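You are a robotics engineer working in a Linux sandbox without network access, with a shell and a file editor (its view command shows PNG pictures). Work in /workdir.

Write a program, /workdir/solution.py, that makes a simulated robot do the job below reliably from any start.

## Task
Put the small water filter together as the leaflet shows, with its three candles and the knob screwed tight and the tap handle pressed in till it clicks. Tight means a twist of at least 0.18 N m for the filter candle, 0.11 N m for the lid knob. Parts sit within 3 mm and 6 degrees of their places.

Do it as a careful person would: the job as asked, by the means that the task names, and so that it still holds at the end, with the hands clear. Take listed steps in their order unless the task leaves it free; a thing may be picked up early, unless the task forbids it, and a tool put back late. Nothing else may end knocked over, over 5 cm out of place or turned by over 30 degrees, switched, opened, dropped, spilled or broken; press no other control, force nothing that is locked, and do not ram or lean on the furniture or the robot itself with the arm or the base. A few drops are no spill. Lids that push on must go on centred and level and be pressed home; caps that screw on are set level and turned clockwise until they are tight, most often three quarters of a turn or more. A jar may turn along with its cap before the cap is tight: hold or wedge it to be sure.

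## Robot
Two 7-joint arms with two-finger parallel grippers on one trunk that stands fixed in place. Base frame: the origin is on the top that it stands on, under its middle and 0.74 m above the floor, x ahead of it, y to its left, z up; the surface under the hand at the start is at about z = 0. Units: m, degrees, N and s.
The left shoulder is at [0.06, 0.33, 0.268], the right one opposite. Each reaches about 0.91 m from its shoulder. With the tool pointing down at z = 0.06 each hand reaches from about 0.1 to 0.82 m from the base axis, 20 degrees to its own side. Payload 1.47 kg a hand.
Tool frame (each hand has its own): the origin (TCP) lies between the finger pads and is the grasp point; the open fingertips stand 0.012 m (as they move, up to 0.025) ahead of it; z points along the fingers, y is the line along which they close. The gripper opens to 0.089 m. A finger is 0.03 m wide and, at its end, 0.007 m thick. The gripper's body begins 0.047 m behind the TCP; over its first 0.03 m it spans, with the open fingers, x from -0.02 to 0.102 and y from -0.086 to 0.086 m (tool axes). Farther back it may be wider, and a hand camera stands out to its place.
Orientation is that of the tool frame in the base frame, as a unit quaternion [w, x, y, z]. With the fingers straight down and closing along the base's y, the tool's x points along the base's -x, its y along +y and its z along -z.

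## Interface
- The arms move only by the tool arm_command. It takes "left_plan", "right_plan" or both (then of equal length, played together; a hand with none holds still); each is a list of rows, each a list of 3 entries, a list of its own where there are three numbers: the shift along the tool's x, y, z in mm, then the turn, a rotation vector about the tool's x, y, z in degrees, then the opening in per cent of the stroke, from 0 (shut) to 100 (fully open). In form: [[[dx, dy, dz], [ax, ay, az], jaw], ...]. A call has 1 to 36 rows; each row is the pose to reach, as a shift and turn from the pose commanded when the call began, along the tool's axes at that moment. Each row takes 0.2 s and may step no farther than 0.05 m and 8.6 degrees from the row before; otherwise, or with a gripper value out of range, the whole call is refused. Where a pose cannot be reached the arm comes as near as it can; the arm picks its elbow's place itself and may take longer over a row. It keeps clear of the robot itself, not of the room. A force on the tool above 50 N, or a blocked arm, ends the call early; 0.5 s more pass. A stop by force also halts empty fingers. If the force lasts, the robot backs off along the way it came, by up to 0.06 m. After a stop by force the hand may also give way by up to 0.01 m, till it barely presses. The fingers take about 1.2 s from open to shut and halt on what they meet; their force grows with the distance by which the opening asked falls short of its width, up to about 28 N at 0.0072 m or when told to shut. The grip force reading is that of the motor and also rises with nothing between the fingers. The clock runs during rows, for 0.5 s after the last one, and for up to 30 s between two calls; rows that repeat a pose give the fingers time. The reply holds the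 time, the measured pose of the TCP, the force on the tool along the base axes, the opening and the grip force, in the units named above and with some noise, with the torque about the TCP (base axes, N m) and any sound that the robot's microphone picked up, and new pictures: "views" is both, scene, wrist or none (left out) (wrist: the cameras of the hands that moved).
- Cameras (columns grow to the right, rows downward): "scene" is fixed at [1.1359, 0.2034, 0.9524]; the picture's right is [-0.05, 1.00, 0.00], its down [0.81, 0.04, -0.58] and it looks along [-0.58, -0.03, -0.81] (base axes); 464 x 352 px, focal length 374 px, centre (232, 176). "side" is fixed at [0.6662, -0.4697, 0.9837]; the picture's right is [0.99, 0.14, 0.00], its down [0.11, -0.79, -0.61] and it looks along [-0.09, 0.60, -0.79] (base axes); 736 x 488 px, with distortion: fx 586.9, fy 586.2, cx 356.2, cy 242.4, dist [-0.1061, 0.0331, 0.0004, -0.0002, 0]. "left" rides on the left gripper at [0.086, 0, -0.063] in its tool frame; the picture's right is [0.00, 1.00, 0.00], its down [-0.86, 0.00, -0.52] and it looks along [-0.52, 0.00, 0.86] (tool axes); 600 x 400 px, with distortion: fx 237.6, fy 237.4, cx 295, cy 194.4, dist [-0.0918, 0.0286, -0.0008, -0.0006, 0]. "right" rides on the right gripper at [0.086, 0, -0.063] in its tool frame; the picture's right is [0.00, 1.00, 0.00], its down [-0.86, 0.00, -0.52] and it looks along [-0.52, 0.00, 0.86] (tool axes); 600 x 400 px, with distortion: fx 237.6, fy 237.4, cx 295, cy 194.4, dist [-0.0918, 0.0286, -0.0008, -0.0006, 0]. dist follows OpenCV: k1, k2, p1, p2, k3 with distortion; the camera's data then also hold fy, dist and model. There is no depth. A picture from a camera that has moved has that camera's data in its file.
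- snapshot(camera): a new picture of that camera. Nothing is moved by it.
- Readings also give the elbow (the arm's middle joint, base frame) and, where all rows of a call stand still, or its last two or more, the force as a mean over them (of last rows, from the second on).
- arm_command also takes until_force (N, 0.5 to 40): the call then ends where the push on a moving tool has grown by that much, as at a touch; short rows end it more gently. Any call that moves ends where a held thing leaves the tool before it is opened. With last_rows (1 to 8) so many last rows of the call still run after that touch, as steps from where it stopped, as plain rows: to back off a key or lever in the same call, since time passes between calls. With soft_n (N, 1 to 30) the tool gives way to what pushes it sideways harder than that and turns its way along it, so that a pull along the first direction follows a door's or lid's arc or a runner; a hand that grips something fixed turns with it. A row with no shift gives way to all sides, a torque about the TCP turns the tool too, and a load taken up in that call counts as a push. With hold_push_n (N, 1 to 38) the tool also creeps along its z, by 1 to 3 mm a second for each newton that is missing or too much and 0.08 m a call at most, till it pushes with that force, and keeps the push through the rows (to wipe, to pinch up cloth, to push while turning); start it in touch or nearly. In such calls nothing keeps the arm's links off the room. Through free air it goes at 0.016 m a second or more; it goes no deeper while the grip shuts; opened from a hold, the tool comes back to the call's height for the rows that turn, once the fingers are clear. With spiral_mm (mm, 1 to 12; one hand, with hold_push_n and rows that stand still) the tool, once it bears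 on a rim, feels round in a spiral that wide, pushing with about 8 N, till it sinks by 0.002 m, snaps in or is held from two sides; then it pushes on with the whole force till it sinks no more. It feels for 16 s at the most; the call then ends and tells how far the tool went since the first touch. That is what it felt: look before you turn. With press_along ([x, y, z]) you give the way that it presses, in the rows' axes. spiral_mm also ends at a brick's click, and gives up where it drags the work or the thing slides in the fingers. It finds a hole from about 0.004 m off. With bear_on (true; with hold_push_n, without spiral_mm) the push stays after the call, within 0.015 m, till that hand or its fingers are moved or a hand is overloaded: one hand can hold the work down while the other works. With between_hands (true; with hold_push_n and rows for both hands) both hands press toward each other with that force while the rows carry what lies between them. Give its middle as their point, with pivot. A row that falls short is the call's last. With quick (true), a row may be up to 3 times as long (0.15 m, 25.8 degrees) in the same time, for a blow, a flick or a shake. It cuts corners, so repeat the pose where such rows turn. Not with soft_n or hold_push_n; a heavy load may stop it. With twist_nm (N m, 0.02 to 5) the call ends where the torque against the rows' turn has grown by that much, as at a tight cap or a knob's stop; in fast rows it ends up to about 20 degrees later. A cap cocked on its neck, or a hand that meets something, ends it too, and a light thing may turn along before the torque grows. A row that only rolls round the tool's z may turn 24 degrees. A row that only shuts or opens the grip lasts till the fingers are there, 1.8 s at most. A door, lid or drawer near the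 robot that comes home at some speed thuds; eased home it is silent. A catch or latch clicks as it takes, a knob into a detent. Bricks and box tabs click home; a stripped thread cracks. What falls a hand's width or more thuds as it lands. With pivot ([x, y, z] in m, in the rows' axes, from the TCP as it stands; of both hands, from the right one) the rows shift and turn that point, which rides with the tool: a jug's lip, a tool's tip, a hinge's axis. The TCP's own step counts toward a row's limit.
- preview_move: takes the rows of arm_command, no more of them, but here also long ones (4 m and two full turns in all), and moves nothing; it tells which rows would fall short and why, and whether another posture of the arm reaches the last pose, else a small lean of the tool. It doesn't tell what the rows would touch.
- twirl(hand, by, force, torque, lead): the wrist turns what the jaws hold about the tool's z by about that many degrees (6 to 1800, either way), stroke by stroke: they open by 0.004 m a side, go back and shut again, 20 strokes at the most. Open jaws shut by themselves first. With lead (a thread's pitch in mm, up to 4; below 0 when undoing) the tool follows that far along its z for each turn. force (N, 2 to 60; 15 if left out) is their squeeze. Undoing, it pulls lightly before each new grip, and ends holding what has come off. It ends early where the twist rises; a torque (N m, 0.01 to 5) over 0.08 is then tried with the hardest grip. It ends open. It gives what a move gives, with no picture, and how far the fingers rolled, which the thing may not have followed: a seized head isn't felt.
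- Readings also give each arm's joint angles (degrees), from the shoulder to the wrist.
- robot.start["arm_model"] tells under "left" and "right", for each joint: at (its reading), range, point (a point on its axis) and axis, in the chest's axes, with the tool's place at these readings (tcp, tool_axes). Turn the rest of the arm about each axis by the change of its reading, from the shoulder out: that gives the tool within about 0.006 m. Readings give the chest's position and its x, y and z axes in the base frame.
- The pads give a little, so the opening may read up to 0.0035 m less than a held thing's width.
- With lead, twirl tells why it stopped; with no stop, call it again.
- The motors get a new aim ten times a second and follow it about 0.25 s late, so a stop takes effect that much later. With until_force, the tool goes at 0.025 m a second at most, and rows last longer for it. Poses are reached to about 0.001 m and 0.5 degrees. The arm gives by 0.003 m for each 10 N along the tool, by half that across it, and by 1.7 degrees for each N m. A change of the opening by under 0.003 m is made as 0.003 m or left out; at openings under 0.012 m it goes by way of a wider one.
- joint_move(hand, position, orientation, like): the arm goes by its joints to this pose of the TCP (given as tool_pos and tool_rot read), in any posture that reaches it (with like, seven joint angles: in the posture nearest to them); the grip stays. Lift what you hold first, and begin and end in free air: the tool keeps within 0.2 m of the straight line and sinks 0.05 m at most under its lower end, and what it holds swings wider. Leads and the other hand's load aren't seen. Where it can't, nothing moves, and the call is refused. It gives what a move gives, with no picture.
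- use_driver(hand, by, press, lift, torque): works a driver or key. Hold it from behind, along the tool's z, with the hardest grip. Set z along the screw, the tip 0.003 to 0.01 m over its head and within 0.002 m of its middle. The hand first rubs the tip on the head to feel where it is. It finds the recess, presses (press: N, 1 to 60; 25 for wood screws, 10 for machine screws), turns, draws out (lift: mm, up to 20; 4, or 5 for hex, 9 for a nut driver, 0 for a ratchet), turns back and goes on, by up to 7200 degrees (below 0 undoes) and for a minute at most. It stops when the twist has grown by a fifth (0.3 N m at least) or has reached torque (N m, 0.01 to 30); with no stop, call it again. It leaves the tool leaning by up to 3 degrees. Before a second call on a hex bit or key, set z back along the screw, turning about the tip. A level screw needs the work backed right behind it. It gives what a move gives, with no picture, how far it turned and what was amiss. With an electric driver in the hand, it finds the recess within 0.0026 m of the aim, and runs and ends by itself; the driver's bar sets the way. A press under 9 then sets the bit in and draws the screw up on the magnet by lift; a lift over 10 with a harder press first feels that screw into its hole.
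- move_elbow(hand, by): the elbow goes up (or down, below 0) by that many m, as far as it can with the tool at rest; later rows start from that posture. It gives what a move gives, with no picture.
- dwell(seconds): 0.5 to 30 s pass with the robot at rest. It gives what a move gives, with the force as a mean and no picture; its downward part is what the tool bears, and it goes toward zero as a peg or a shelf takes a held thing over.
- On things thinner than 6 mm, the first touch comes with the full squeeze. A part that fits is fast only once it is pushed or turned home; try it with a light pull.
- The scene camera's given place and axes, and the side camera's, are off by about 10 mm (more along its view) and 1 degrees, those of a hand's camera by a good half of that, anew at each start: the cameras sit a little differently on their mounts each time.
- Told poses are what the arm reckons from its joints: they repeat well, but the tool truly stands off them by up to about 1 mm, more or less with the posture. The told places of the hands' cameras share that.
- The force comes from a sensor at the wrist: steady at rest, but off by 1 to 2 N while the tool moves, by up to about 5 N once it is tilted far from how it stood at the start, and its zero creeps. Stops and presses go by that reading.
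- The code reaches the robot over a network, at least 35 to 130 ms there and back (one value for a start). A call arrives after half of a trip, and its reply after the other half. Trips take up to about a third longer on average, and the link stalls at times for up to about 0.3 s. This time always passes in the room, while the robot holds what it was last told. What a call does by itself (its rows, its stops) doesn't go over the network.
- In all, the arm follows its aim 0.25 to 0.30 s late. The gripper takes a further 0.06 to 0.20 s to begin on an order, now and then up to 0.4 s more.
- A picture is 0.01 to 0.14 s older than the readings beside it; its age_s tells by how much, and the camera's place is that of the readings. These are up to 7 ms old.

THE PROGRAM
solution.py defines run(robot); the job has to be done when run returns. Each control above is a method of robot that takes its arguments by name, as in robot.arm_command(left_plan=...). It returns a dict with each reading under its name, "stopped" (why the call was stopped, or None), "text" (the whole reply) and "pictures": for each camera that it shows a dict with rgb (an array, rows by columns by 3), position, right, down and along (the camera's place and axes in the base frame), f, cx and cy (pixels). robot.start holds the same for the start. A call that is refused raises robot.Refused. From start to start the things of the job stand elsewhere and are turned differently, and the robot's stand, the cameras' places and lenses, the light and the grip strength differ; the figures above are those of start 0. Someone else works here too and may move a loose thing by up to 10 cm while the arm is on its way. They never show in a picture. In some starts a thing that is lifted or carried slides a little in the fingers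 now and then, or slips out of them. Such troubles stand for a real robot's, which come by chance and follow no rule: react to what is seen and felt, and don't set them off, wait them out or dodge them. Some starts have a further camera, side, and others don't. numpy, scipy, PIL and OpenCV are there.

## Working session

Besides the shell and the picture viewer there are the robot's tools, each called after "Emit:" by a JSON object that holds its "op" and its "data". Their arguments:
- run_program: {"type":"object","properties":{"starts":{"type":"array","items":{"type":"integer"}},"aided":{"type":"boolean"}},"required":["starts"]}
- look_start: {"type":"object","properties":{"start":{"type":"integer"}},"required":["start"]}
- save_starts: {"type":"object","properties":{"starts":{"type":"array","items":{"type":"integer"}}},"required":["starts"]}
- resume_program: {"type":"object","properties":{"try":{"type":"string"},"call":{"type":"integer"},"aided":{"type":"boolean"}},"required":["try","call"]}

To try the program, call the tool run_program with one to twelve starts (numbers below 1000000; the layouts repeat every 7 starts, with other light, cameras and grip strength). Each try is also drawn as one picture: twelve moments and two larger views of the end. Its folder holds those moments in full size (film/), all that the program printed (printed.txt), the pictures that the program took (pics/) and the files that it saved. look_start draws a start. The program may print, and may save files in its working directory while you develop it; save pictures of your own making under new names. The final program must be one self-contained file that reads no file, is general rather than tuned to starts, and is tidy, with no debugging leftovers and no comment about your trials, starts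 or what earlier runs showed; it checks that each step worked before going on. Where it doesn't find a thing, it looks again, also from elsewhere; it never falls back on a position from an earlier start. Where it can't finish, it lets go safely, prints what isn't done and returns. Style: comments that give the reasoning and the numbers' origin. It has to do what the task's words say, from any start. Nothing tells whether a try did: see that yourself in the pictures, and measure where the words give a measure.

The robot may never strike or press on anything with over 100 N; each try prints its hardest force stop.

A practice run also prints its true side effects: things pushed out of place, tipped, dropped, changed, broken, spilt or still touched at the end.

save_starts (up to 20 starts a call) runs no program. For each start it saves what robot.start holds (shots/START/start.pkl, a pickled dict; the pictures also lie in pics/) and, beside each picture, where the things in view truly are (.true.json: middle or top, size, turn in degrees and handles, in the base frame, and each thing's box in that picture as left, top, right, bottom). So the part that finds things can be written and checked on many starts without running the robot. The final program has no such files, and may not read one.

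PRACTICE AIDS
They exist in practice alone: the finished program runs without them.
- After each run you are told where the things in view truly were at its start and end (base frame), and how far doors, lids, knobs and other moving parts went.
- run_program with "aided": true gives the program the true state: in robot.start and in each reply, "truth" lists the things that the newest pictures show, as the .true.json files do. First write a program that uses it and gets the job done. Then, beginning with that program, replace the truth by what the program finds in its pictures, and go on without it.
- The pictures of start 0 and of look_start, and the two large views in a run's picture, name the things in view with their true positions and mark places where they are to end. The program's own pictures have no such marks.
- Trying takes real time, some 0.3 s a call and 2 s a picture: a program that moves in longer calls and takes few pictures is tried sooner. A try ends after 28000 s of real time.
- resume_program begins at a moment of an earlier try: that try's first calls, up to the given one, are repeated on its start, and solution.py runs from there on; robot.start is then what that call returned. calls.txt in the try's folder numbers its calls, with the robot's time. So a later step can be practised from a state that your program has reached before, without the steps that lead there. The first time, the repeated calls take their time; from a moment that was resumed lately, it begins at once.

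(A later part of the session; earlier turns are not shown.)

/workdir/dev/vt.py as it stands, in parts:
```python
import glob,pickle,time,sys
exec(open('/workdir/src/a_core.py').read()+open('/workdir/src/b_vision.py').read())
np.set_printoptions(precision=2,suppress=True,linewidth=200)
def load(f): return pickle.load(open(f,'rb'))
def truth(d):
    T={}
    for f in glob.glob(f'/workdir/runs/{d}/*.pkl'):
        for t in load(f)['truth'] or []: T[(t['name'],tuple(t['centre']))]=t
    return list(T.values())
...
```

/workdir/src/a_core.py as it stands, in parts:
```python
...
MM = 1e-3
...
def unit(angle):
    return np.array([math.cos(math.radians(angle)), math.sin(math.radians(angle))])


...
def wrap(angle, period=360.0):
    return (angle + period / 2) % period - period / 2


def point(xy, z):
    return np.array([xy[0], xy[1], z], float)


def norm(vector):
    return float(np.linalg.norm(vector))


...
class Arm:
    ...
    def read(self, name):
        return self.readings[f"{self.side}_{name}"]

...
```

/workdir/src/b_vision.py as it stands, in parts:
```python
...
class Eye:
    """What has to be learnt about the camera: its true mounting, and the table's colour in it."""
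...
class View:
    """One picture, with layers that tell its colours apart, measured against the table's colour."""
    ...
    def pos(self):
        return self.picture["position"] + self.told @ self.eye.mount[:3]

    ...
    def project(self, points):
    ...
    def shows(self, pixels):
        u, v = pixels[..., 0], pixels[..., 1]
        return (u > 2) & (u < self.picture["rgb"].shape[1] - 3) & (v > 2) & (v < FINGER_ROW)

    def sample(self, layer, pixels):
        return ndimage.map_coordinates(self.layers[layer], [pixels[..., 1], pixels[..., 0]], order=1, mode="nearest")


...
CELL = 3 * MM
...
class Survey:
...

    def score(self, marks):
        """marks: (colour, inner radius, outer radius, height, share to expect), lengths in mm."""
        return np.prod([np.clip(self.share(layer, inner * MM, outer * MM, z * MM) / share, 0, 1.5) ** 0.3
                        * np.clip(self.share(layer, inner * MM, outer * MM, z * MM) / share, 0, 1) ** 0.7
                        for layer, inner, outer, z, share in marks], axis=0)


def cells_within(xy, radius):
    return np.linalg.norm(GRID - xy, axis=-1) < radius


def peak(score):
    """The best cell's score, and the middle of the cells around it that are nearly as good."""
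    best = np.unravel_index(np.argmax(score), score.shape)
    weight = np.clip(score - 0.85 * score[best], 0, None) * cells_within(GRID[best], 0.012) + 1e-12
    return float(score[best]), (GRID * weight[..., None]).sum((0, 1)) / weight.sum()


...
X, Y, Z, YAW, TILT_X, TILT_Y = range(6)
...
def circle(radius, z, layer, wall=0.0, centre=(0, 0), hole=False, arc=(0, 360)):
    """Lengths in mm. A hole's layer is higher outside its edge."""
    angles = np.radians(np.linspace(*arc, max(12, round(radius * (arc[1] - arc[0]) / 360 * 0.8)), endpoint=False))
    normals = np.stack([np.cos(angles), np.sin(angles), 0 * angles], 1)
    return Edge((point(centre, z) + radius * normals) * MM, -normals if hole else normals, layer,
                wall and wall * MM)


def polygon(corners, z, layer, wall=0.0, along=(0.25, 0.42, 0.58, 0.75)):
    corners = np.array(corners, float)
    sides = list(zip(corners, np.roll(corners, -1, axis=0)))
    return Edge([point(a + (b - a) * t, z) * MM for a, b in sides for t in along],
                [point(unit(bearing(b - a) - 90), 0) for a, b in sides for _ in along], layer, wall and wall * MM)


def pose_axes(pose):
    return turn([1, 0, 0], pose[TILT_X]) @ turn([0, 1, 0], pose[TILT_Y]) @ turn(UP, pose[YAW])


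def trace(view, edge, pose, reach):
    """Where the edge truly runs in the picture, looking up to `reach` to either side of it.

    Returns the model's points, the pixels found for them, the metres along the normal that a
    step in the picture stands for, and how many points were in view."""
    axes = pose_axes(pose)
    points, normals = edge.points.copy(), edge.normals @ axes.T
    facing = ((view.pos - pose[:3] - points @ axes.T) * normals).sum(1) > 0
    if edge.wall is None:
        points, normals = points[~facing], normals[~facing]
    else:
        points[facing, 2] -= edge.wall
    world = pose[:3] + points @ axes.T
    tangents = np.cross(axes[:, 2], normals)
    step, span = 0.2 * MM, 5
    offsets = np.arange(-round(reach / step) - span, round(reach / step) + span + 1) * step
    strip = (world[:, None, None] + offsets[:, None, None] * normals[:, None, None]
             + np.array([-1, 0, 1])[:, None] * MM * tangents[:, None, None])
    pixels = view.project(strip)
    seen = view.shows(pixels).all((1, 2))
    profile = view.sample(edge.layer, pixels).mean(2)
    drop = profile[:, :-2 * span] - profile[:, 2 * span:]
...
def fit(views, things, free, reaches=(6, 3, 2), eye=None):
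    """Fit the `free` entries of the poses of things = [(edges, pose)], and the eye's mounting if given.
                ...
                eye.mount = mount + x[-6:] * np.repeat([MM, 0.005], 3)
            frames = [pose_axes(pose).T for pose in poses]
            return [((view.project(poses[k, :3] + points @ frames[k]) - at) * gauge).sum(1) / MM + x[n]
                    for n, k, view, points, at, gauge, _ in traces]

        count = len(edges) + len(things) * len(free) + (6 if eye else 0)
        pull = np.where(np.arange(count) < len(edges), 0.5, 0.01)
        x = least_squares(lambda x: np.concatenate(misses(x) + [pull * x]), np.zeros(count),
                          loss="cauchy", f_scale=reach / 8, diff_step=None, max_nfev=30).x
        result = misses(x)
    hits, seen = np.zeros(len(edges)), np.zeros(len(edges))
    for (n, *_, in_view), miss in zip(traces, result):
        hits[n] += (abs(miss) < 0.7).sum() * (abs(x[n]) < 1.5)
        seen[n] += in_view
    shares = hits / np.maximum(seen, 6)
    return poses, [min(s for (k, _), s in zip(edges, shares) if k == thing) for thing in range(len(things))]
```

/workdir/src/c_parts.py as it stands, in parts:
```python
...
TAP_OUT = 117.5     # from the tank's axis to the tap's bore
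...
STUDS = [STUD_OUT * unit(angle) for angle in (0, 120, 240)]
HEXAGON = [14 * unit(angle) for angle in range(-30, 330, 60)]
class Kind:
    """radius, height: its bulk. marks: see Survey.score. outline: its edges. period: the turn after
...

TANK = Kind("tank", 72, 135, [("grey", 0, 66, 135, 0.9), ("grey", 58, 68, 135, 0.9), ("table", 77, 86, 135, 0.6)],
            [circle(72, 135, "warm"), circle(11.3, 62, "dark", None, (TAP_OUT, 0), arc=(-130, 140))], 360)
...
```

View /workdir/tmp/a.png

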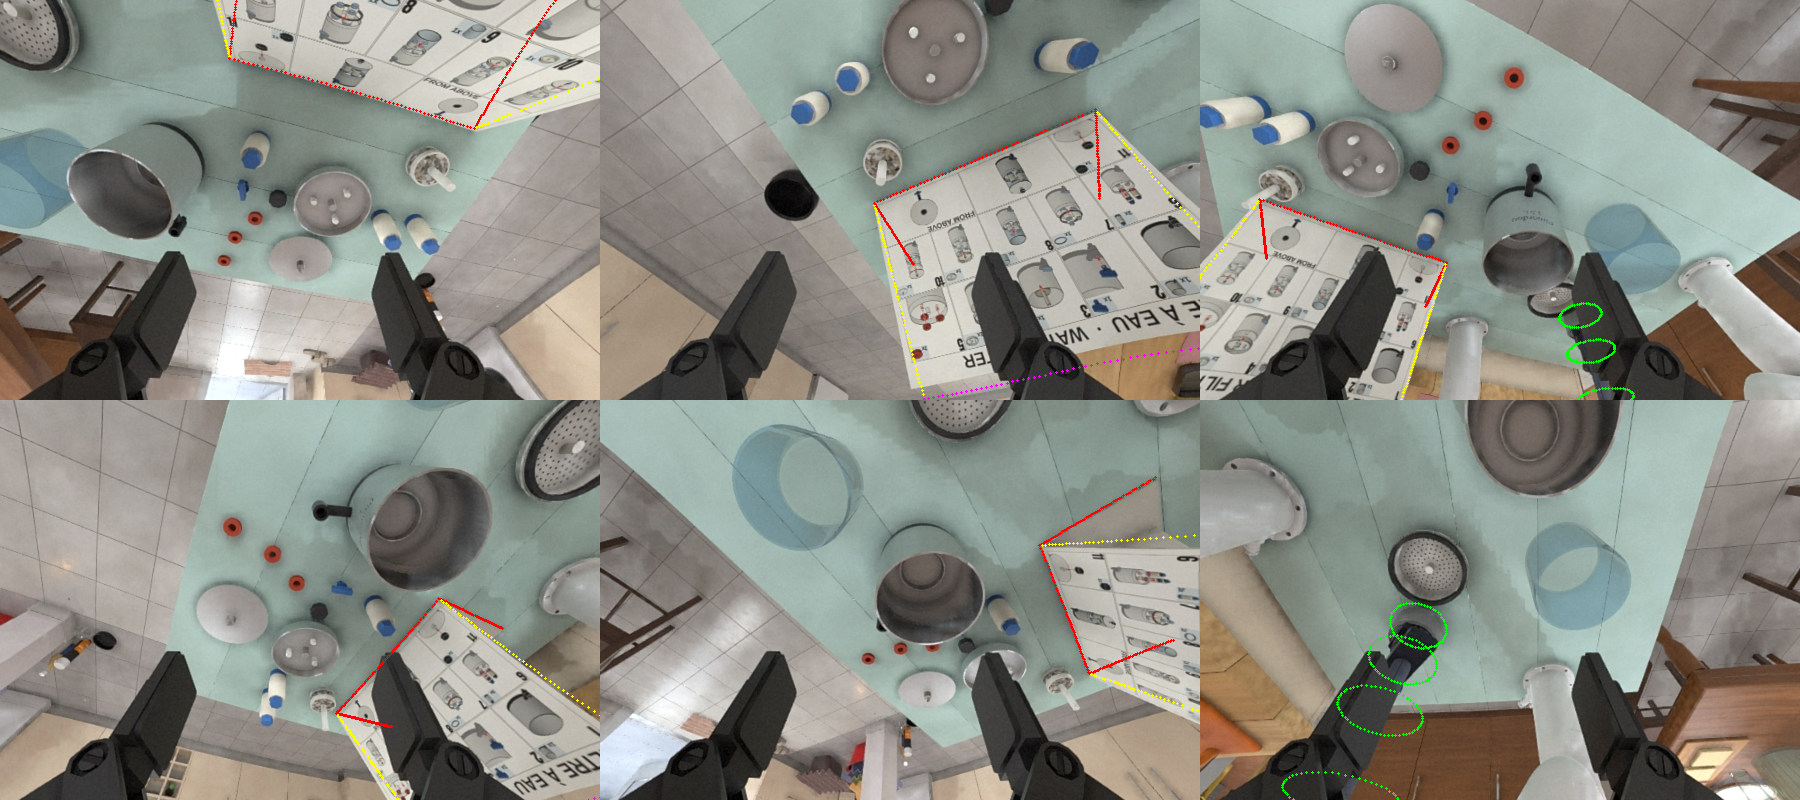

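```bash
cd /workdir; python3 - <<'E'
s=open('src/b_vision.py').read()
old=s[s.index('    def score(self, marks):'):s.index('def cells_within')]
new='''    def score(self, marks, foot=0.0):
        """marks: (colour, inner radius, outer radius, height, share to expect), lengths in mm."""
        return np.prod([np.clip(self.share(layer, inner * MM, outer * MM, foot + z * MM) / share, 0, 1)
                        for layer, inner, outer, z, share in marks], axis=0)


'''
s=s.replace(old,new)
old=s[s.index('def trace(view'):s.index('    tangents = np.cross')]
new='''def place(view, edge, pose):
    """The points of an edge that this view can see: in the thing's frame, in the room, and their normals."""
    axes = pose_axes(pose)
    points, normals = edge.points.copy(), edge.normals @ axes.T
    facing = ((view.pos - pose[:3] - points @ axes.T) * normals).sum(1) > 0
    if edge.wall is None:
        points, normals = points[~facing], normals[~facing]
    else:
        points[facing, 2] -= edge.wall
    return points, pose[:3] + points @ axes.T, normals


def contrast(views, outline, pose, shifts=np.zeros((1, 3))):
    """For each shift of the pose: how much the layers fall off across the outline."""
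    total = np.zeros(len(shifts))
    for view in views:
        for edge in outline:
            _, world, normals = place(view, edge, pose)
            inner, outer = (view.project(world + shifts[:, None] + side * normals) for side in (-2.5 * MM, 2.5 * MM))
            drop = np.clip(view.sample(edge.layer, inner) - view.sample(edge.layer, outer), -0.4, 0.4)
            total += (drop * view.shows(inner) * view.shows(outer)).sum(1) / len(edge.points)
    return total


def trace(view, edge, pose, reach):
    """Where the edge truly runs in the picture, looking up to `reach` to either side of it.

    Returns the model's points, the pixels found for them, the metres along the normal that a
    step in the picture stands for, and how many points were in view."""
    points, world, normals = place(view, edge, pose)
'''
s=s.replace(old,new).replace("np.cross(axes[:, 2], normals)","np.cross(pose_axes(pose)[:, 2], normals)")
s=s.replace(", diff_step=None","")
s+='''

def measure(views, outline, pose, free=(X, Y), slack=0.0, period=None):
    """Fit one thing that may be `slack` off the given pose, and turned anyhow if a period is given."""
    pose = np.array(pose, float)
    steps = np.arange(-slack, slack + MM, 2 * MM)
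    shifts = np.array([(x, y, 0) for x in steps for y in steps])
    for _ in range(2 if period else 1):
        pose[:3] += shifts[np.argmax(contrast(views, outline[:1], pose, shifts))]
        if period:
            pose[YAW] = max(np.arange(0, period, 4), key=lambda yaw: contrast(views, outline, [*pose[:3], yaw, 0, 0])[0])
    poses, shares = fit(views, [(outline, pose)], free, (4, 2.5, 2))
    return poses[0], shares[0]
'''
open('src/b_vision.py','w').write(s)
s=open('src/c_parts.py').read()
import re
s=s[:s.index('TANK = Kind')]+'''TANK = Kind("tank", 72, 135, [("grey", 0, 66, 135, 1), ("grey", 58, 68, 135, 1), ("table", 77, 86, 135, 0.8)],
            [circle(72, 135, "warm"), circle(11.3, 62, "dark", None, (TAP_OUT, 0), arc=(-130, 140))], 360)
CHAMBER = Kind("chamber", 67.5, 115, [("tint", 60, 66, 15, 0.9), ("tint", 60, 66, 100, 0.9), ("table", 72, 80, 100, 0.6)],
               [circle(67.5, 115, "cold", 115)])
STRAINER = Kind("strainer", 70, 24, [("grey", 0, 66, 24, 1), ("pale", 0, 45, 8, 0.9), ("table", 76, 85, 24, 0.9)],
                [circle(70, 24, "warm", None)])
GASKET = Kind("gasket", 67, 9, [("black", 61, 66, 8, 0.8), ("black", 0, 50, 8, -1)],
              [circle(67, 9, "dark", None), circle(59.5, 9, "dark", None, hole=True)])
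PLATE = Kind("plate", 72, 34, [("pale", 0, 66, 24, 1), ("spot", 31, 41, 24, 0.15), ("table", 77, 86, 24, 0.9)],
             [circle(72, 30, "warm")] + [circle(6, 30, "light", None, stud) for stud in STUDS], 120)
LID = Kind("lid", 72, 44, [("pale", 0, 69, 8, 1), ("spot", 25, 60, 8, -0.15), ("table", 77, 86, 8, 0.9)],
           [circle(72, 12, "warm", 3)])
CARTRIDGE = Kind("cartridge", 32, 97, [("grey", 0, 29, 35, 1), ("pale", 0, 5, 86, 1), ("table", 40, 48, 24, 0.8)],
                 [circle(32, 35, "warm", None)])
CANDLE = Kind("candle", 20, 86, [("blue", 0, 10, 86, 1), ("pale", 0, 12, 35, 0.5), ("table", 27, 34, 86, 0.5)],
              [circle(20, 72, "warm", None), polygon(HEXAGON, 86, "cold", None)], 60, 3)
SEAL = Kind("seal", 15, 8, [("red", 7, 13, 8, 1), ("table", 21, 27, 0, 0.8)], [circle(15, 8, "warm", 8)], count=3)
KNOB = Kind("knob", 17, 22, [("black", 0, 13, 15, 1), ("table", 24, 30, 15, 0.7)], [circle(16.7, 22, "dark", 22)])
HANDLE = Kind("handle", 19, 36, [("blue", 0, 6, 24, 1), ("table", 23, 29, 24, 0.8)],
              [polygon([(19, -5), (19, 5), (-19, 5), (-19, -5)], 36, "cold", 16, (0.1, 0.17, 0.83, 0.9))], 180)


class Part:
    def __init__(self, kind, pose):
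        self.kind, self.pose = kind, np.array(pose, float)

    @property
    def xy(self):
        return self.pose[:2].copy()

    @property
    def top(self):
        return self.pose[Z] + self.kind.height


def identify(survey, kind, others, foot=0.0, allowed=True):
    """The likeliest place for such a part, off the other parts, where its edges are found too."""
    score = survey.score(kind.marks, foot) * allowed
    for other in others:
        score[cells_within(other.xy, other.kind.radius + 0.7 * kind.radius)] = 0
    best, found = 0.3, None
    for _ in range(4):
        value, xy = peak(score)
        if value <= best:
            break
        score[cells_within(xy, max(0.02, kind.radius / 2))] = 0
        top = point(xy, foot + kind.height)
        views = sorted((view for view in survey.views if view.shows(view.project(top))),
                       key=lambda view: norm(view.pos[:2] - xy))[:3]
        pose, share = measure(views, kind.outline, [*xy, foot, 0, 0, 0], (X, Y, YAW), 6 * MM, kind.period)
        if DEBUG: DEBUG(kind, value, share, pose)
        if value * share > best:
            best, found = value * share, Part(kind, pose)
    return found


LEAFLET = (0.42, 0.193, 0.265)      # its width, and how far its top edge lies behind and above its foot


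def find_leaflet(survey):
    """The middle of the leaflet's foot and the way it leans: paper on its slope, table all round its foot."""
    width, depth, height = LEAFLET
    table = survey.share("table", 0, 0.012, 0)
    marks = [(table, a * width, -0.02) for a in (-0.45, -0.25, 0, 0.25, 0.45)]
    marks += [(table, a * (width / 2 + 0.025), 0.0) for a in (-1, 1)]
    for z in (0.024, 0.086):
        paper = survey.share("pale", 0, 0.012, z)
        marks += [(paper, a * width, z * depth / height) for a in (-0.46, -0.25, 0, 0.25, 0.46)]
    best = (0, None, None)
    for lean in range(0, 360, 3):
        score = sum(ndimage.shift(layer, np.round(-(unit(lean - 90) * along + unit(lean) * back) / CELL), order=0)
                    for layer, along, back in marks) / len(marks)
        best = max(best, (*peak(score), lean), key=lambda entry: entry[0])
    return best
'''
open('src/c_parts.py','w').write(s)
s=open('src/b_vision.py').read()
s=s.replace('''        """marks: (colour, inner radius, outer radius, height, share to expect), lengths in mm."""
        return np.prod([np.clip(self.share(layer, inner * MM, outer * MM, foot + z * MM) / share, 0, 1)
''','''        """marks: (colour, inner radius, outer radius, height, share), lengths in mm.

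        The share is what to expect of that colour; one below 0 is what rules the place out."""
        return np.prod([np.clip(self.share(layer, inner * MM, outer * MM, foot + z * MM) / share + (share < 0), 0, 1)
''')
open('src/b_vision.py','w').write(s)
E
cat > dev/v2.py <<'E'
exec(open('/workdir/dev/vt.py').read()); exec(open('/workdir/src/c_parts.py').read())
cal=load('/workdir/dev/cal25.pkl')
KS=[TANK,CHAMBER,GASKET,PLATE,LID,CARTRIDGE,CANDLE,SEAL,KNOB,HANDLE]
NM={'tank':'filter tank','lid':'filter lid','plate':'plate','candle':'filter candle'}
use=[int(a) for a in sys.argv[1]]
for s in range(1,8):
    d=f'025_start{s}'; T=truth(d); t0=time.time(); eye=Eye(); eye.table,eye.mount=cal[s]
    vs=[View(load(f'/workdir/runs/{d}/s{k}.pkl')['pic'],eye) for k in use]; S=Survey(vs); line=f'{s} '; parts=[]
    for K in KS:
      for n in range(K.count):
        log=[]; DEBUG=lambda k,v,sh,p:log.append('%.2f*%.2f'%(v,sh))
        p=identify(S,K,parts,.024 if K is GASKET else 0); line+=' '+K.name[:4]+'['+' '.join(log)+']'
        if p is None: line+='NONE'; continue
        parts.append(p); t=min([t for t in T if t['name'].endswith(NM.get(K.name,K.name))],key=lambda t:norm(t['centre'][:2]-p.xy))
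        e=norm(np.array(t['centre'][:2])-(unit(t['yaw']-90)*.029 if K is TANK else 0)-p.xy)*1000
        line+='%.0f'%e+('/%.0f'%wrap(p.pose[YAW]-t['yaw'],K.period) if K.period else '')
    t1=time.time(); a,xy,lean=find_leaflet(S); t=[t for t in T if 'leaflet' in t['name']][0]
    print(line,'leaflet %.2f'%a,(xy+unit(lean)*.0965-t['centre'][:2])*1000,lean-t['yaw']-90,round(t1-t0,1),round(time.time()-t1,1))
E
python3 dev/v2.py 0123456789
```

```text
1  tank[0.98*0.83]2/-90 cham[0.59*0.73]1 gask[1.00*0.89]3 plat[0.99*0.94]2/-30 lid[0.99*0.95]2 cart[0.98*0.86]2 cand[0.99*0.57 0.98*0.59 0.95*0.79]1/-1 cand[0.99*0.57 0.98*0.59]2/1 cand[0.99*0.57]2/0 seal[0.95*1.00]2 seal[0.94*1.00]2 seal[0.94*1.00]2 knob[1.00*0.90]3 hand[0.98*0.35 0.52*0.31]11/51 leaflet 0.98 [3.96 3.07] -1.0 6.6 3.6
2  tank[0.98*0.85]1/-91 cham[0.57*0.64]1 gask[1.00*0.85]3 plat[0.99*0.98]2/-30 lid[0.99*0.92]1 cart[0.97*0.91]2 cand[0.99*0.61 0.95*0.38 0.93*0.54]1/-2 cand[0.95*0.38 0.93*0.54]2/14 cand[0.95*0.38]2/-3 seal[0.93*1.00]1 seal[0.92*0.94 0.91*1.00]2 seal[0.92*0.94]1 knob[0.99*0.87]2 hand[0.85*0.29 0.36*0.23 0.35*0.31]NONE leaflet 0.98 [6.56 1.89] 0.0 8.9 4.4
3  tank[0.97*0.85]1/-90 cham[0.58*0.81]2 gask[0.94*0.89]2 plat[0.99*0.93]1/-30 lid[0.99*0.94]1 cart[0.98*0.86]1 cand[0.98*0.70 0.98*0.44 0.93*0.82]2/-1 cand[0.98*0.70 0.98*0.44]1/3 cand[0.98*0.44]1/-0 seal[0.95*1.00]2 seal[0.95*1.00]1 seal[0.94*1.00]1 knob[0.98*0.92]1 hand[0.99*0.27 0.36*0.25]NONE leaflet 0.98 [ 1.02 -2.03] 1.0 5.8 2.5
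4  tank[0.97*0.77]2/-90 cham[0.61*0.77]2 gask[0.99*0.92]2 plat[0.99*0.89]1/-30 lid[0.99*0.98]1 cart[0.98*0.83]2 cand[0.99*0.52 0.98*0.38 0.94*0.77]1/6 cand[0.99*0.52 0.98*0.38]1/-0 cand[0.98*0.38]1/-1 seal[0.96*1.00]2 seal[0.93*1.00]2 seal[0.92*1.00]2 knob[0.99*0.92]2 hand[0.94*0.44]8/41 leaflet 0.96 [-3.25 -6.7 ] -1.0 4.4 2.6
5  tank[0.98*0.95]2/-89 cham[0.64*0.68]1 gask[1.00*0.90]2 plat[0.99*0.89]2/-30 lid[0.99*0.91]2 cart[0.98*0.86]2 cand[0.99*0.50 0.97*0.48 0.90*0.70]2/-10 cand[0.99*0.50 0.97*0.48]2/2 cand[0.97*0.48]2/3 seal[0.94*1.00]2 seal[0.93*1.00]2 seal[0.92*1.00]2 knob[0.99*0.92]2 hand[0.97*0.38]13/-57 leaflet 0.95 [1.99 7.01] 0.0 5.2 4.1
6  tank[0.98*0.89]1/-90 cham[0.70*0.67]2 gask[1.00*0.87]2 plat[0.99*0.93]1/-30 lid[0.99*0.98]2 cart[0.98*0.82]1 cand[0.98*0.67 0.97*0.48 0.95*0.56]1/-9 cand[0.97*0.48 0.95*0.56]2/-27 cand[0.97*0.48]1/-4 seal[0.93*1.00]1 seal[0.92*0.97]1 seal[0.88*1.00]2 knob[0.99*0.89]2 hand[0.98*0.42]12/55 leaflet 0.98 [-2.17 -7.08] 0.0 5.5 4.3
7  tank[0.98*0.92]1/-90 cham[0.56*0.67]1 gask[1.00*0.76]2 plat[0.99*0.94]2/-30 lid[0.98*1.00]2 cart[0.99*0.89]2 cand[0.98*0.19 0.98*0.59 0.98*0.46]1/-3 cand[0.98*0.19 0.98*0.46]1/1 cand[0.98*0.19]NONE seal[0.94*0.94 0.93*0.92 0.93*0.97]2 seal[0.94*0.94 0.93*0.92]1 seal[0.93*0.92]2 knob[0.99*0.87]2 hand[0.99*0.40 0.43*0.35]19/-80 leaflet 0.97 [-0.75 -3.13] -1.0 7.5 4.1
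```

```bash
cd /workdir; python3 - <<'E'
s=open('src/b_vision.py').read()
old=s[s.index("    for _ in range(2 if period else 1):"):s.index("    poses, shares = fit(views, [(outline, pose)]")]
new='''    yaws = np.arange(0, period, 4) if period else [pose[YAW]]
    table = np.array([contrast(views, outline, [*pose[:3], yaw, *pose[4:]], shifts) for yaw in yaws])
    row, column = np.unravel_index(np.argmax(table), table.shape)
    pose[:3], pose[YAW] = pose[:3] + shifts[column], yaws[row]
'''
s=s.replace(old,new)
open('src/b_vision.py','w').write(s)
s=open('src/c_parts.py').read()
s=s.replace("(0.1, 0.17, 0.83, 0.9)","(0.08, 0.14, 0.2, 0.8, 0.86, 0.92)")
s=s.replace("""        if value * share > best:
            best, found = value * share, Part(kind, pose)""","""        if value * (0.6 + 0.4 * share) > best:
            best, found = value * (0.6 + 0.4 * share), Part(kind, pose if share > 0.6 else [*xy, *pose[2:]])""")
open('src/c_parts.py','w').write(s)
s=open('dev/v2.py').read()
s=s.replace("    t1=time.time()","    DEBUG=lambda k,v,sh,p:log.append('%s %.2f*%.2f'%(k.name[:4],v,sh)); log=[]; [identify(S,K,parts) for K in KS]; line+=' FALSE '+' '.join(log)\n    t1=time.time()")
open('dev/v2.py','w').write(s)
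E
python3 dev/v2.py 0123456789
```

```text
1  tank[0.98*0.83]2/-90 cham[0.59*0.73]1 gask[1.00*0.89]3 plat[0.99*0.94]2/-30 lid[0.99*0.95]2 cart[0.98*0.86]2 cand[0.99*0.54 0.98*0.59 0.95*0.81]1/1 cand[0.99*0.54 0.98*0.59]1/1 cand[0.99*0.54]3/-2 seal[0.95*1.00]2 seal[0.94*1.00]2 seal[0.94*1.00]2 knob[1.00*0.90]3 hand[0.98*0.78]2/-1 FALSE tank 0.62*0.07 tank 0.55*0.09 tank 0.52*0.13 tank 0.47*0.06 gask 0.41*0.00 gask 0.36*0.03 gask 0.35*0.05 gask 0.34*0.00 plat 0.66*0.06 plat 0.59*0.00 plat 0.57*0.00 plat 0.49*0.00 lid 0.73*0.35 lid 0.69*0.24 cart 0.73*0.00 cart 0.65*0.22 cart 0.63*0.29 cart 0.63*0.07 knob 0.55*0.21 knob 0.48*0.08 knob 0.45*0.18 knob 0.43*0.15 hand 0.55*0.22 leaflet 0.98 [3.96 3.07] -1.0 9.4 2.6
2  tank[0.98*0.85]1/-91 cham[0.57*0.64]1 gask[1.00*0.85]3 plat[0.99*0.98]2/-30 lid[0.99*0.92]1 cart[0.97*0.91]2 cand[0.99*0.58 0.95*0.38 0.93*0.54]2/-9 cand[0.95*0.38 0.93*0.54]2/14 cand[0.95*0.38]2/-3 seal[0.93*1.00]1 seal[0.92*0.94 0.91*1.00]2 seal[0.92*0.94]1 knob[0.99*0.87]2 hand[0.85*0.82]1/-1 FALSE tank 0.59*0.14 tank 0.54*0.09 tank 0.48*0.04 tank 0.45*0.08 gask 0.34*0.00 gask 0.34*0.00 gask 0.33*0.00 plat 0.51*0.00 plat 0.51*0.08 plat 0.50*0.00 plat 0.46*0.00 lid 0.71*0.21 lid 0.65*0.23 lid 0.52*0.05 lid 0.50*0.10 cart 0.72*0.08 cart 0.67*0.22 cart 0.62*0.21 cart 0.61*0.07 knob 0.57*0.21 knob 0.40*0.15 knob 0.40*0.29 hand 0.40*0.29 hand 0.36*0.22 leaflet 0.98 [6.56 1.89] 0.0 9.2 3.9
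3  tank[0.97*0.85]1/-90 cham[0.58*0.81]2 gask[0.94*0.89]2 plat[0.99*0.93]1/-30 lid[0.99*0.94]1 cart[0.98*0.86]1 cand[0.98*0.67 0.98*0.44 0.93*0.79]2/1 cand[0.98*0.67 0.98*0.44]1/2 cand[0.98*0.44]2/-0 seal[0.95*1.00]2 seal[0.95*1.00]1 seal[0.94*1.00]1 knob[0.98*0.92]1 hand[0.99*0.76]2/1 FALSE tank 0.56*0.09 tank 0.52*0.12 tank 0.50*0.05 tank 0.49*0.13 gask 0.34*0.00 gask 0.33*0.00 gask 0.31*0.00 plat 0.58*0.07 plat 0.58*0.07 plat 0.56*0.00 plat 0.50*0.00 lid 0.74*0.30 lid 0.72*0.24 cart 0.72*0.21 cart 0.69*0.13 cart 0.63*0.21 cart 0.61*0.21 knob 0.58*0.23 knob 0.50*0.10 knob 0.41*0.08 hand 0.36*0.31 leaflet 0.98 [ 1.02 -2.03] 1.0 10.2 2.6
4  tank[0.97*0.77]2/-90 cham[0.61*0.77]2 gask[0.99*0.92]2 plat[0.99*0.89]1/-30 lid[0.99*0.98]1 cart[0.98*0.83]2 cand[0.99*0.52 0.98*0.42 0.94*0.77]1/6 cand[0.99*0.52 0.98*0.42]0/-0 cand[0.98*0.42]3/-1 seal[0.96*1.00]2 seal[0.93*1.00]2 seal[0.92*1.00]2 knob[0.99*0.92]2 hand[0.94*0.79]1/1 FALSE tank 0.53*0.15 tank 0.52*0.09 tank 0.49*0.06 tank 0.46*0.08 gask 0.35*0.00 gask 0.34*0.00 gask 0.30*0.00 plat 0.58*0.00 plat 0.56*0.00 plat 0.51*0.00 plat 0.50*0.00 lid 0.77*0.29 lid 0.73*0.21 cart 0.72*0.15 cart 0.63*0.21 cart 0.63*0.07 cart 0.62*0.14 knob 0.58*0.15 knob 0.45*0.08 knob 0.43*0.23 knob 0.40*0.08 hand 0.31*0.36 leaflet 0.96 [-3.25 -6.7 ] -1.0 10.4 4.1
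5  tank[0.98*0.95]2/-89 cham[0.64*0.68]1 gask[1.00*0.90]2 plat[0.99*0.89]2/-30 lid[0.99*0.91]2 cart[0.98*0.86]2 cand[0.99*0.50 0.97*0.48 0.90*0.67]3/2 cand[0.97*0.48 0.90*0.67]2/9 cand[0.97*0.48]2/3 seal[0.94*1.00]2 seal[0.93*1.00]2 seal[0.92*1.00]2 knob[0.99*0.92]2 hand[0.97*0.82]2/-1 FALSE tank 0.55*0.12 tank 0.53*0.09 tank 0.47*0.07 tank 0.46*0.12 gask 0.37*0.00 gask 0.36*0.00 gask 0.34*0.00 gask 0.34*0.00 plat 0.64*0.08 plat 0.60*0.00 plat 0.54*0.00 plat 0.51*0.00 lid 0.77*0.23 lid 0.70*0.28 cart 0.73*0.14 cart 0.69*0.20 cart 0.65*0.14 cart 0.63*0.29 knob 0.60*0.21 knob 0.49*0.23 knob 0.46*0.08 knob 0.43*0.08 hand 0.36*0.29 hand 0.31*0.24 leaflet 0.95 [1.99 7.01] 0.0 9.5 2.5
6  tank[0.98*0.89]1/-90 cham[0.70*0.67]2 gask[1.00*0.87]2 plat[0.99*0.93]1/-30 lid[0.99*0.98]2 cart[0.98*0.82]1 cand[0.98*0.67 0.97*0.46 0.95*0.56]1/-6 cand[0.97*0.46 0.95*0.56]2/-27 cand[0.97*0.46]2/0 seal[0.93*1.00]1 seal[0.92*0.97]1 seal[0.88*1.00]2 knob[0.99*0.89]2 hand[0.98*0.88]1/1 FALSE tank 0.61*0.13 tank 0.60*0.03 tank 0.60*0.04 tank 0.48*0.00 gask 0.32*0.00 gask 0.31*0.00 plat 0.59*0.00 plat 0.54*0.00 plat 0.52*0.00 plat 0.48*0.00 lid 0.73*0.20 lid 0.69*0.19 lid 0.52*0.05 lid 0.51*0.05 cart 0.68*0.24 cart 0.65*0.07 cart 0.61*0.07 cart 0.60*0.00 knob 0.58*0.22 leaflet 0.98 [-2.17 -7.08] 0.0 7.8 3.1
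7  tank[0.98*0.92]1/-90 cham[0.56*0.67]1 gask[1.00*0.76]2 plat[0.99*0.94]2/-30 lid[0.98*1.00]2 cart[0.99*0.89]2 cand[0.98*0.33 0.98*0.59 0.98*0.44]1/-3 cand[0.98*0.33 0.98*0.44]1/-18 cand[0.98*0.33]3/-3 seal[0.94*0.94 0.93*0.92 0.93*0.97]2 seal[0.94*0.94 0.93*0.92]1 seal[0.93*0.92]2 knob[0.99*0.87]2 hand[0.99*0.96]2/-1 FALSE tank 0.53*0.05 tank 0.49*0.15 tank 0.48*0.04 tank 0.45*0.11 gask 0.36*0.00 gask 0.34*0.00 gask 0.34*0.00 plat 0.57*0.05 plat 0.56*0.00 plat 0.56*0.00 plat 0.49*0.00 lid 0.72*0.29 lid 0.66*0.22 cart 0.71*0.14 cart 0.65*0.00 cart 0.62*0.16 cart 0.61*0.21 knob 0.58*0.21 knob 0.45*0.15 knob 0.41*0.08 hand 0.43*0.25 hand 0.33*0.28 leaflet 0.97 [-0.75 -3.13] -1.0 11.6 4.1
```

```bash
cd /workdir; for r in 007 011 012 013; do echo "=== $r"; sed -n '/^def run/,$p' runs/${r}_start0/solution.py | cut -c1-260; done; grep -n -i "press\|hold\|touch" runs/007_start0/printed.txt | cut -c1-200 | head -20
```

```text
=== 007
def run(robot):
    sh=Shared(robot); L=H(sh,'left'); R=H(sh,'right')
    R.go([0.35,-0.33,0.3]); R.home([0.45,-0.2,0.3],-90)
    Rr=down(-90,30); cam=np.array([0.45,-0.2,0.30]); R.go(cam-Rr@CAM,Rr)
    L.z(0.36); L.home([0.55,0.25,0.3],30)
    off=np.array([-.001,.0007]); C=np.array([.4187,.1033]); tap=np.array([.5126,.0327]); ta=-37
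    # handle
    xy=np.array([.514,.242])+off
    L.goy(P(xy,.15),30,jaw=.052); L.z(.07); L.snap('h_pre'); L.z(.022+.0242,until_force=5); L.grip(0); L.show('grip'); L.snap('h_grip'); L.z(.19)
    L.goy(P(tap,.19),ta); L.z(.12); L.snap('h_over'); L.tr('handle','tank')
    L.z(.085,until_force=4); L.show('touch'); L.snap('h_touch'); L.tr('handle','tank')
    for f in (8,14,20,28):
        L.z(.08,until_force=f); L.show('press%d'%f); print(L.o['text'][-300:] if f==8 else ''); R.snap('h_press%d'%f); R.tr('handle','tank')
    L.grip(.052); L.z(.2); L.snap('h_done'); L.tr('handle','tank')
    # cartridge
    xy=np.array([.588,.43])+off
    L.goy(P(xy,.2),-60,jaw=.04); L.z(.072+.025,until_force=5); L.grip(0); L.show('grip'); L.z(.26)
    L.goy(P(C,.26),-30); L.snap('c_over'); L.z(.15); L.snap('c_low'); L.z(.09,until_force=5); L.show('cart down'); L.grip(.03); L.z(.22); L.snap('c_done'); L.tr('cart','tank')
    # plate
    xy=np.array([.6181,.2869])
    L.goy(P(xy,.2),-15.5,jaw=.03); L.z(.016+.025,until_force=5); L.grip(0); L.show('grip'); L.z(.21)
    L.goy(P(C,.21),ta+60-120); L.snap('p_over'); L.z(.185); L.snap('p_low'); L.z(.155,until_force=5); L.show('plate down'); L.grip(.03); L.z(.24); L.snap('p_done'); L.tr('plate','tank')
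    for y in (30,-60):
        L.goy(P(C,.23),y); L.snap('p_done%d'%y)
=== 011
def run(robot):
    sh=Shared(robot); L=H(sh,'left'); R=H(sh,'right')
    R.go([0.35,-0.33,0.3]); R.home([0.45,-0.2,0.3],-90)
    Rr=down(-90,30); cam=np.array([0.45,-0.16,0.33]); R.go(cam-Rr@CAM,Rr)
    L.z(0.36); L.home([0.55,0.25,0.3],-15)
    C=np.array([.4188,.1032]); 
    L.pick('plate',np.array([.6181,.2869]),-15.5,.041,.03,.21)
    L.goy(P(C,.21),-97); L.z(.185); L.fine(); L.snap('p_low'); L.z(.155,until_force=5); L.show('plate down'); L.grip(.03); L.z(.24); L.snap('p_done'); L.tr('plate')
    for k,(xy,a) in enumerate([([.598,.112],23),([.594,-.023],-97),([.654,0],143)]):
        st=C+.036*uv(a); yaw=a if a<100 else a-180
        L.pick('seal%d'%k,np.array(xy)+L.off,-10,.0265,.045,.22,shut=[.0285,.028,.027][k])
        L.goy(P(st,.22),yaw); L.z(.19); L.fine(); L.snap('s%d_over'%k); L.tr('seal'); L.z(.16,until_force=4); L.show('down'); L.snap('s%d_down'%k); L.grip(.04); L.z(.22); L.snap('s%d_done'%k); L.tr('seal','plate')
=== 012
def run(robot):
    sh=Shared(robot); L=H(sh,'left'); R=H(sh,'right')
    C=np.array([.4188,.1032]); L.snap('chk'); L.tr('seal','plate')
    if not any('plate' in t['name'] and t['centre'][2]>.1 for t in L.truth): return
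    for k,a in enumerate([143,23,-97]):
        st=C+.036*uv(a); yaw=a if a<100 else a-180
        L.goy(P(st,.21),yaw,jaw=.016); L.z(.195); L.fine()
        if k==0:
            for z in np.arange(.188,.167,-.002): L.z(z,hold=2); L.show('p')
        else:
            L.z(.16,until_force=15); L.show('push')
        L.z(.22); L.snap('s%d_pushed'%k); L.tr('seal')
    for k,(xy,hy,a) in enumerate([([.45,.276],-55,23)]):
        st=C+.036*uv(a); yaw=(hy+30)%60-30
        L.goy([.52,.3,.22],yaw)
        L.pick('cand%d'%k,np.array(xy)+L.off,yaw,.098,.045,.2)
        L.go([.55,.3,.28]); L.goy(P(st,.28),0); L.z(.262); L.fine(); L.snap('c%d_over'%k); L.z(.235,until_force=4); L.show('down'); L.snap('c%d_down'%k); L.tr('filter candle')
        for i in range(3):
            o=L.note(robot.twirl(hand='left',by=720,force=15,torque=0.25,lead=2)); L.show('twirl'); L.sync(); L.jaw=L.opening(); L.snap('c%d_tw'%k); L.tr('filter candle','plate','tank','seal')
            if o['stopped']: break
        L.z(.3)
=== 013
def run(robot):
    sh=Shared(robot); L=H(sh,'left'); R=H(sh,'right')
    C=np.array([.4188,.1032]); L.snap('chk'); L.tr('seal','plate')
    st=C+.036*uv(23)
    L.goy(P(st,.21),23,jaw=.016); L.z(.19); L.fine(); L.z(.16,until_force=24); L.show('push'); L.z(.22); L.snap('pushed'); L.tr('seal')
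    for k,(xy,hy,a) in enumerate([([.45,.276],-55,23)]):
        st=C+.036*uv(a); yaw=(hy+30)%60-30
        L.goy([.52,.3,.22],yaw)
        L.pick('cand%d'%k,np.array(xy)+L.off,yaw,.098,.045,.2)
        L.go([.55,.3,.28]); L.goy(P(st,.28),0); L.z(.262); L.fine(); L.snap('c%d_over'%k); L.z(.235,until_force=4); L.show('down'); L.snap('c%d_down'%k); L.tr('filter candle')
        for i in range(2):
            o=L.note(robot.twirl(hand='left',by=720,force=15,torque=0.25,lead=2)); L.show('twirl'); print(o['text'][-600:]); L.sync(); L.jaw=L.opening(); L.snap('c%d_tw'%k); L.tr('filter candle','plate','tank','seal')
            if o['stopped']: break
        L.z(.3)
4:#16 touch l [512.7  32.   93.6] y-37.0 e [ 0.1 -0.7  0. ] [-0.1 -0.1  0.1] F [0.2, 0.0, 1.2] M [0.01, 0.03, 0.0] o38.0 g 28.4 stopped in row 1 (left hand): UF 
7:#18 press8 l [513.4  31.6  93.2] y-37.0 e [ 0.8 -1.1  0. ] [-0.  -0.1  0.1] F [-1.6, 0.7, 4.2] M [0.06, 0.03, -0.01] o38.0 g 27.8 stopped in row 1 (left hand): UF 
14:#20 press14 l [516.5  29.5  87. ] y-37.0 e [ 3.9 -3.2  7. ] [-0.5 -0.8  0. ] F [2.9, -2.8, 11.7] M [0.1, 0.07, 0.0] o38.0 g 28.1  
18:#22 press20 l [516.5  29.5  87.1] y-37.0 e [ 3.9 -3.2  7.1] [-0.5 -0.8  0. ] F [2.9, -2.9, 11.5] M [0.12, 0.06, -0.01] o38.0 g 28.3  
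22:#24 press28 l [516.5  29.5  87. ] y-37.0 e [ 3.9 -3.2  7. ] [-0.5 -0.8  0. ] F [2.9, -2.9, 11.6] M [0.11, 0.04, 0.0] o38.0 g 27.8  
```

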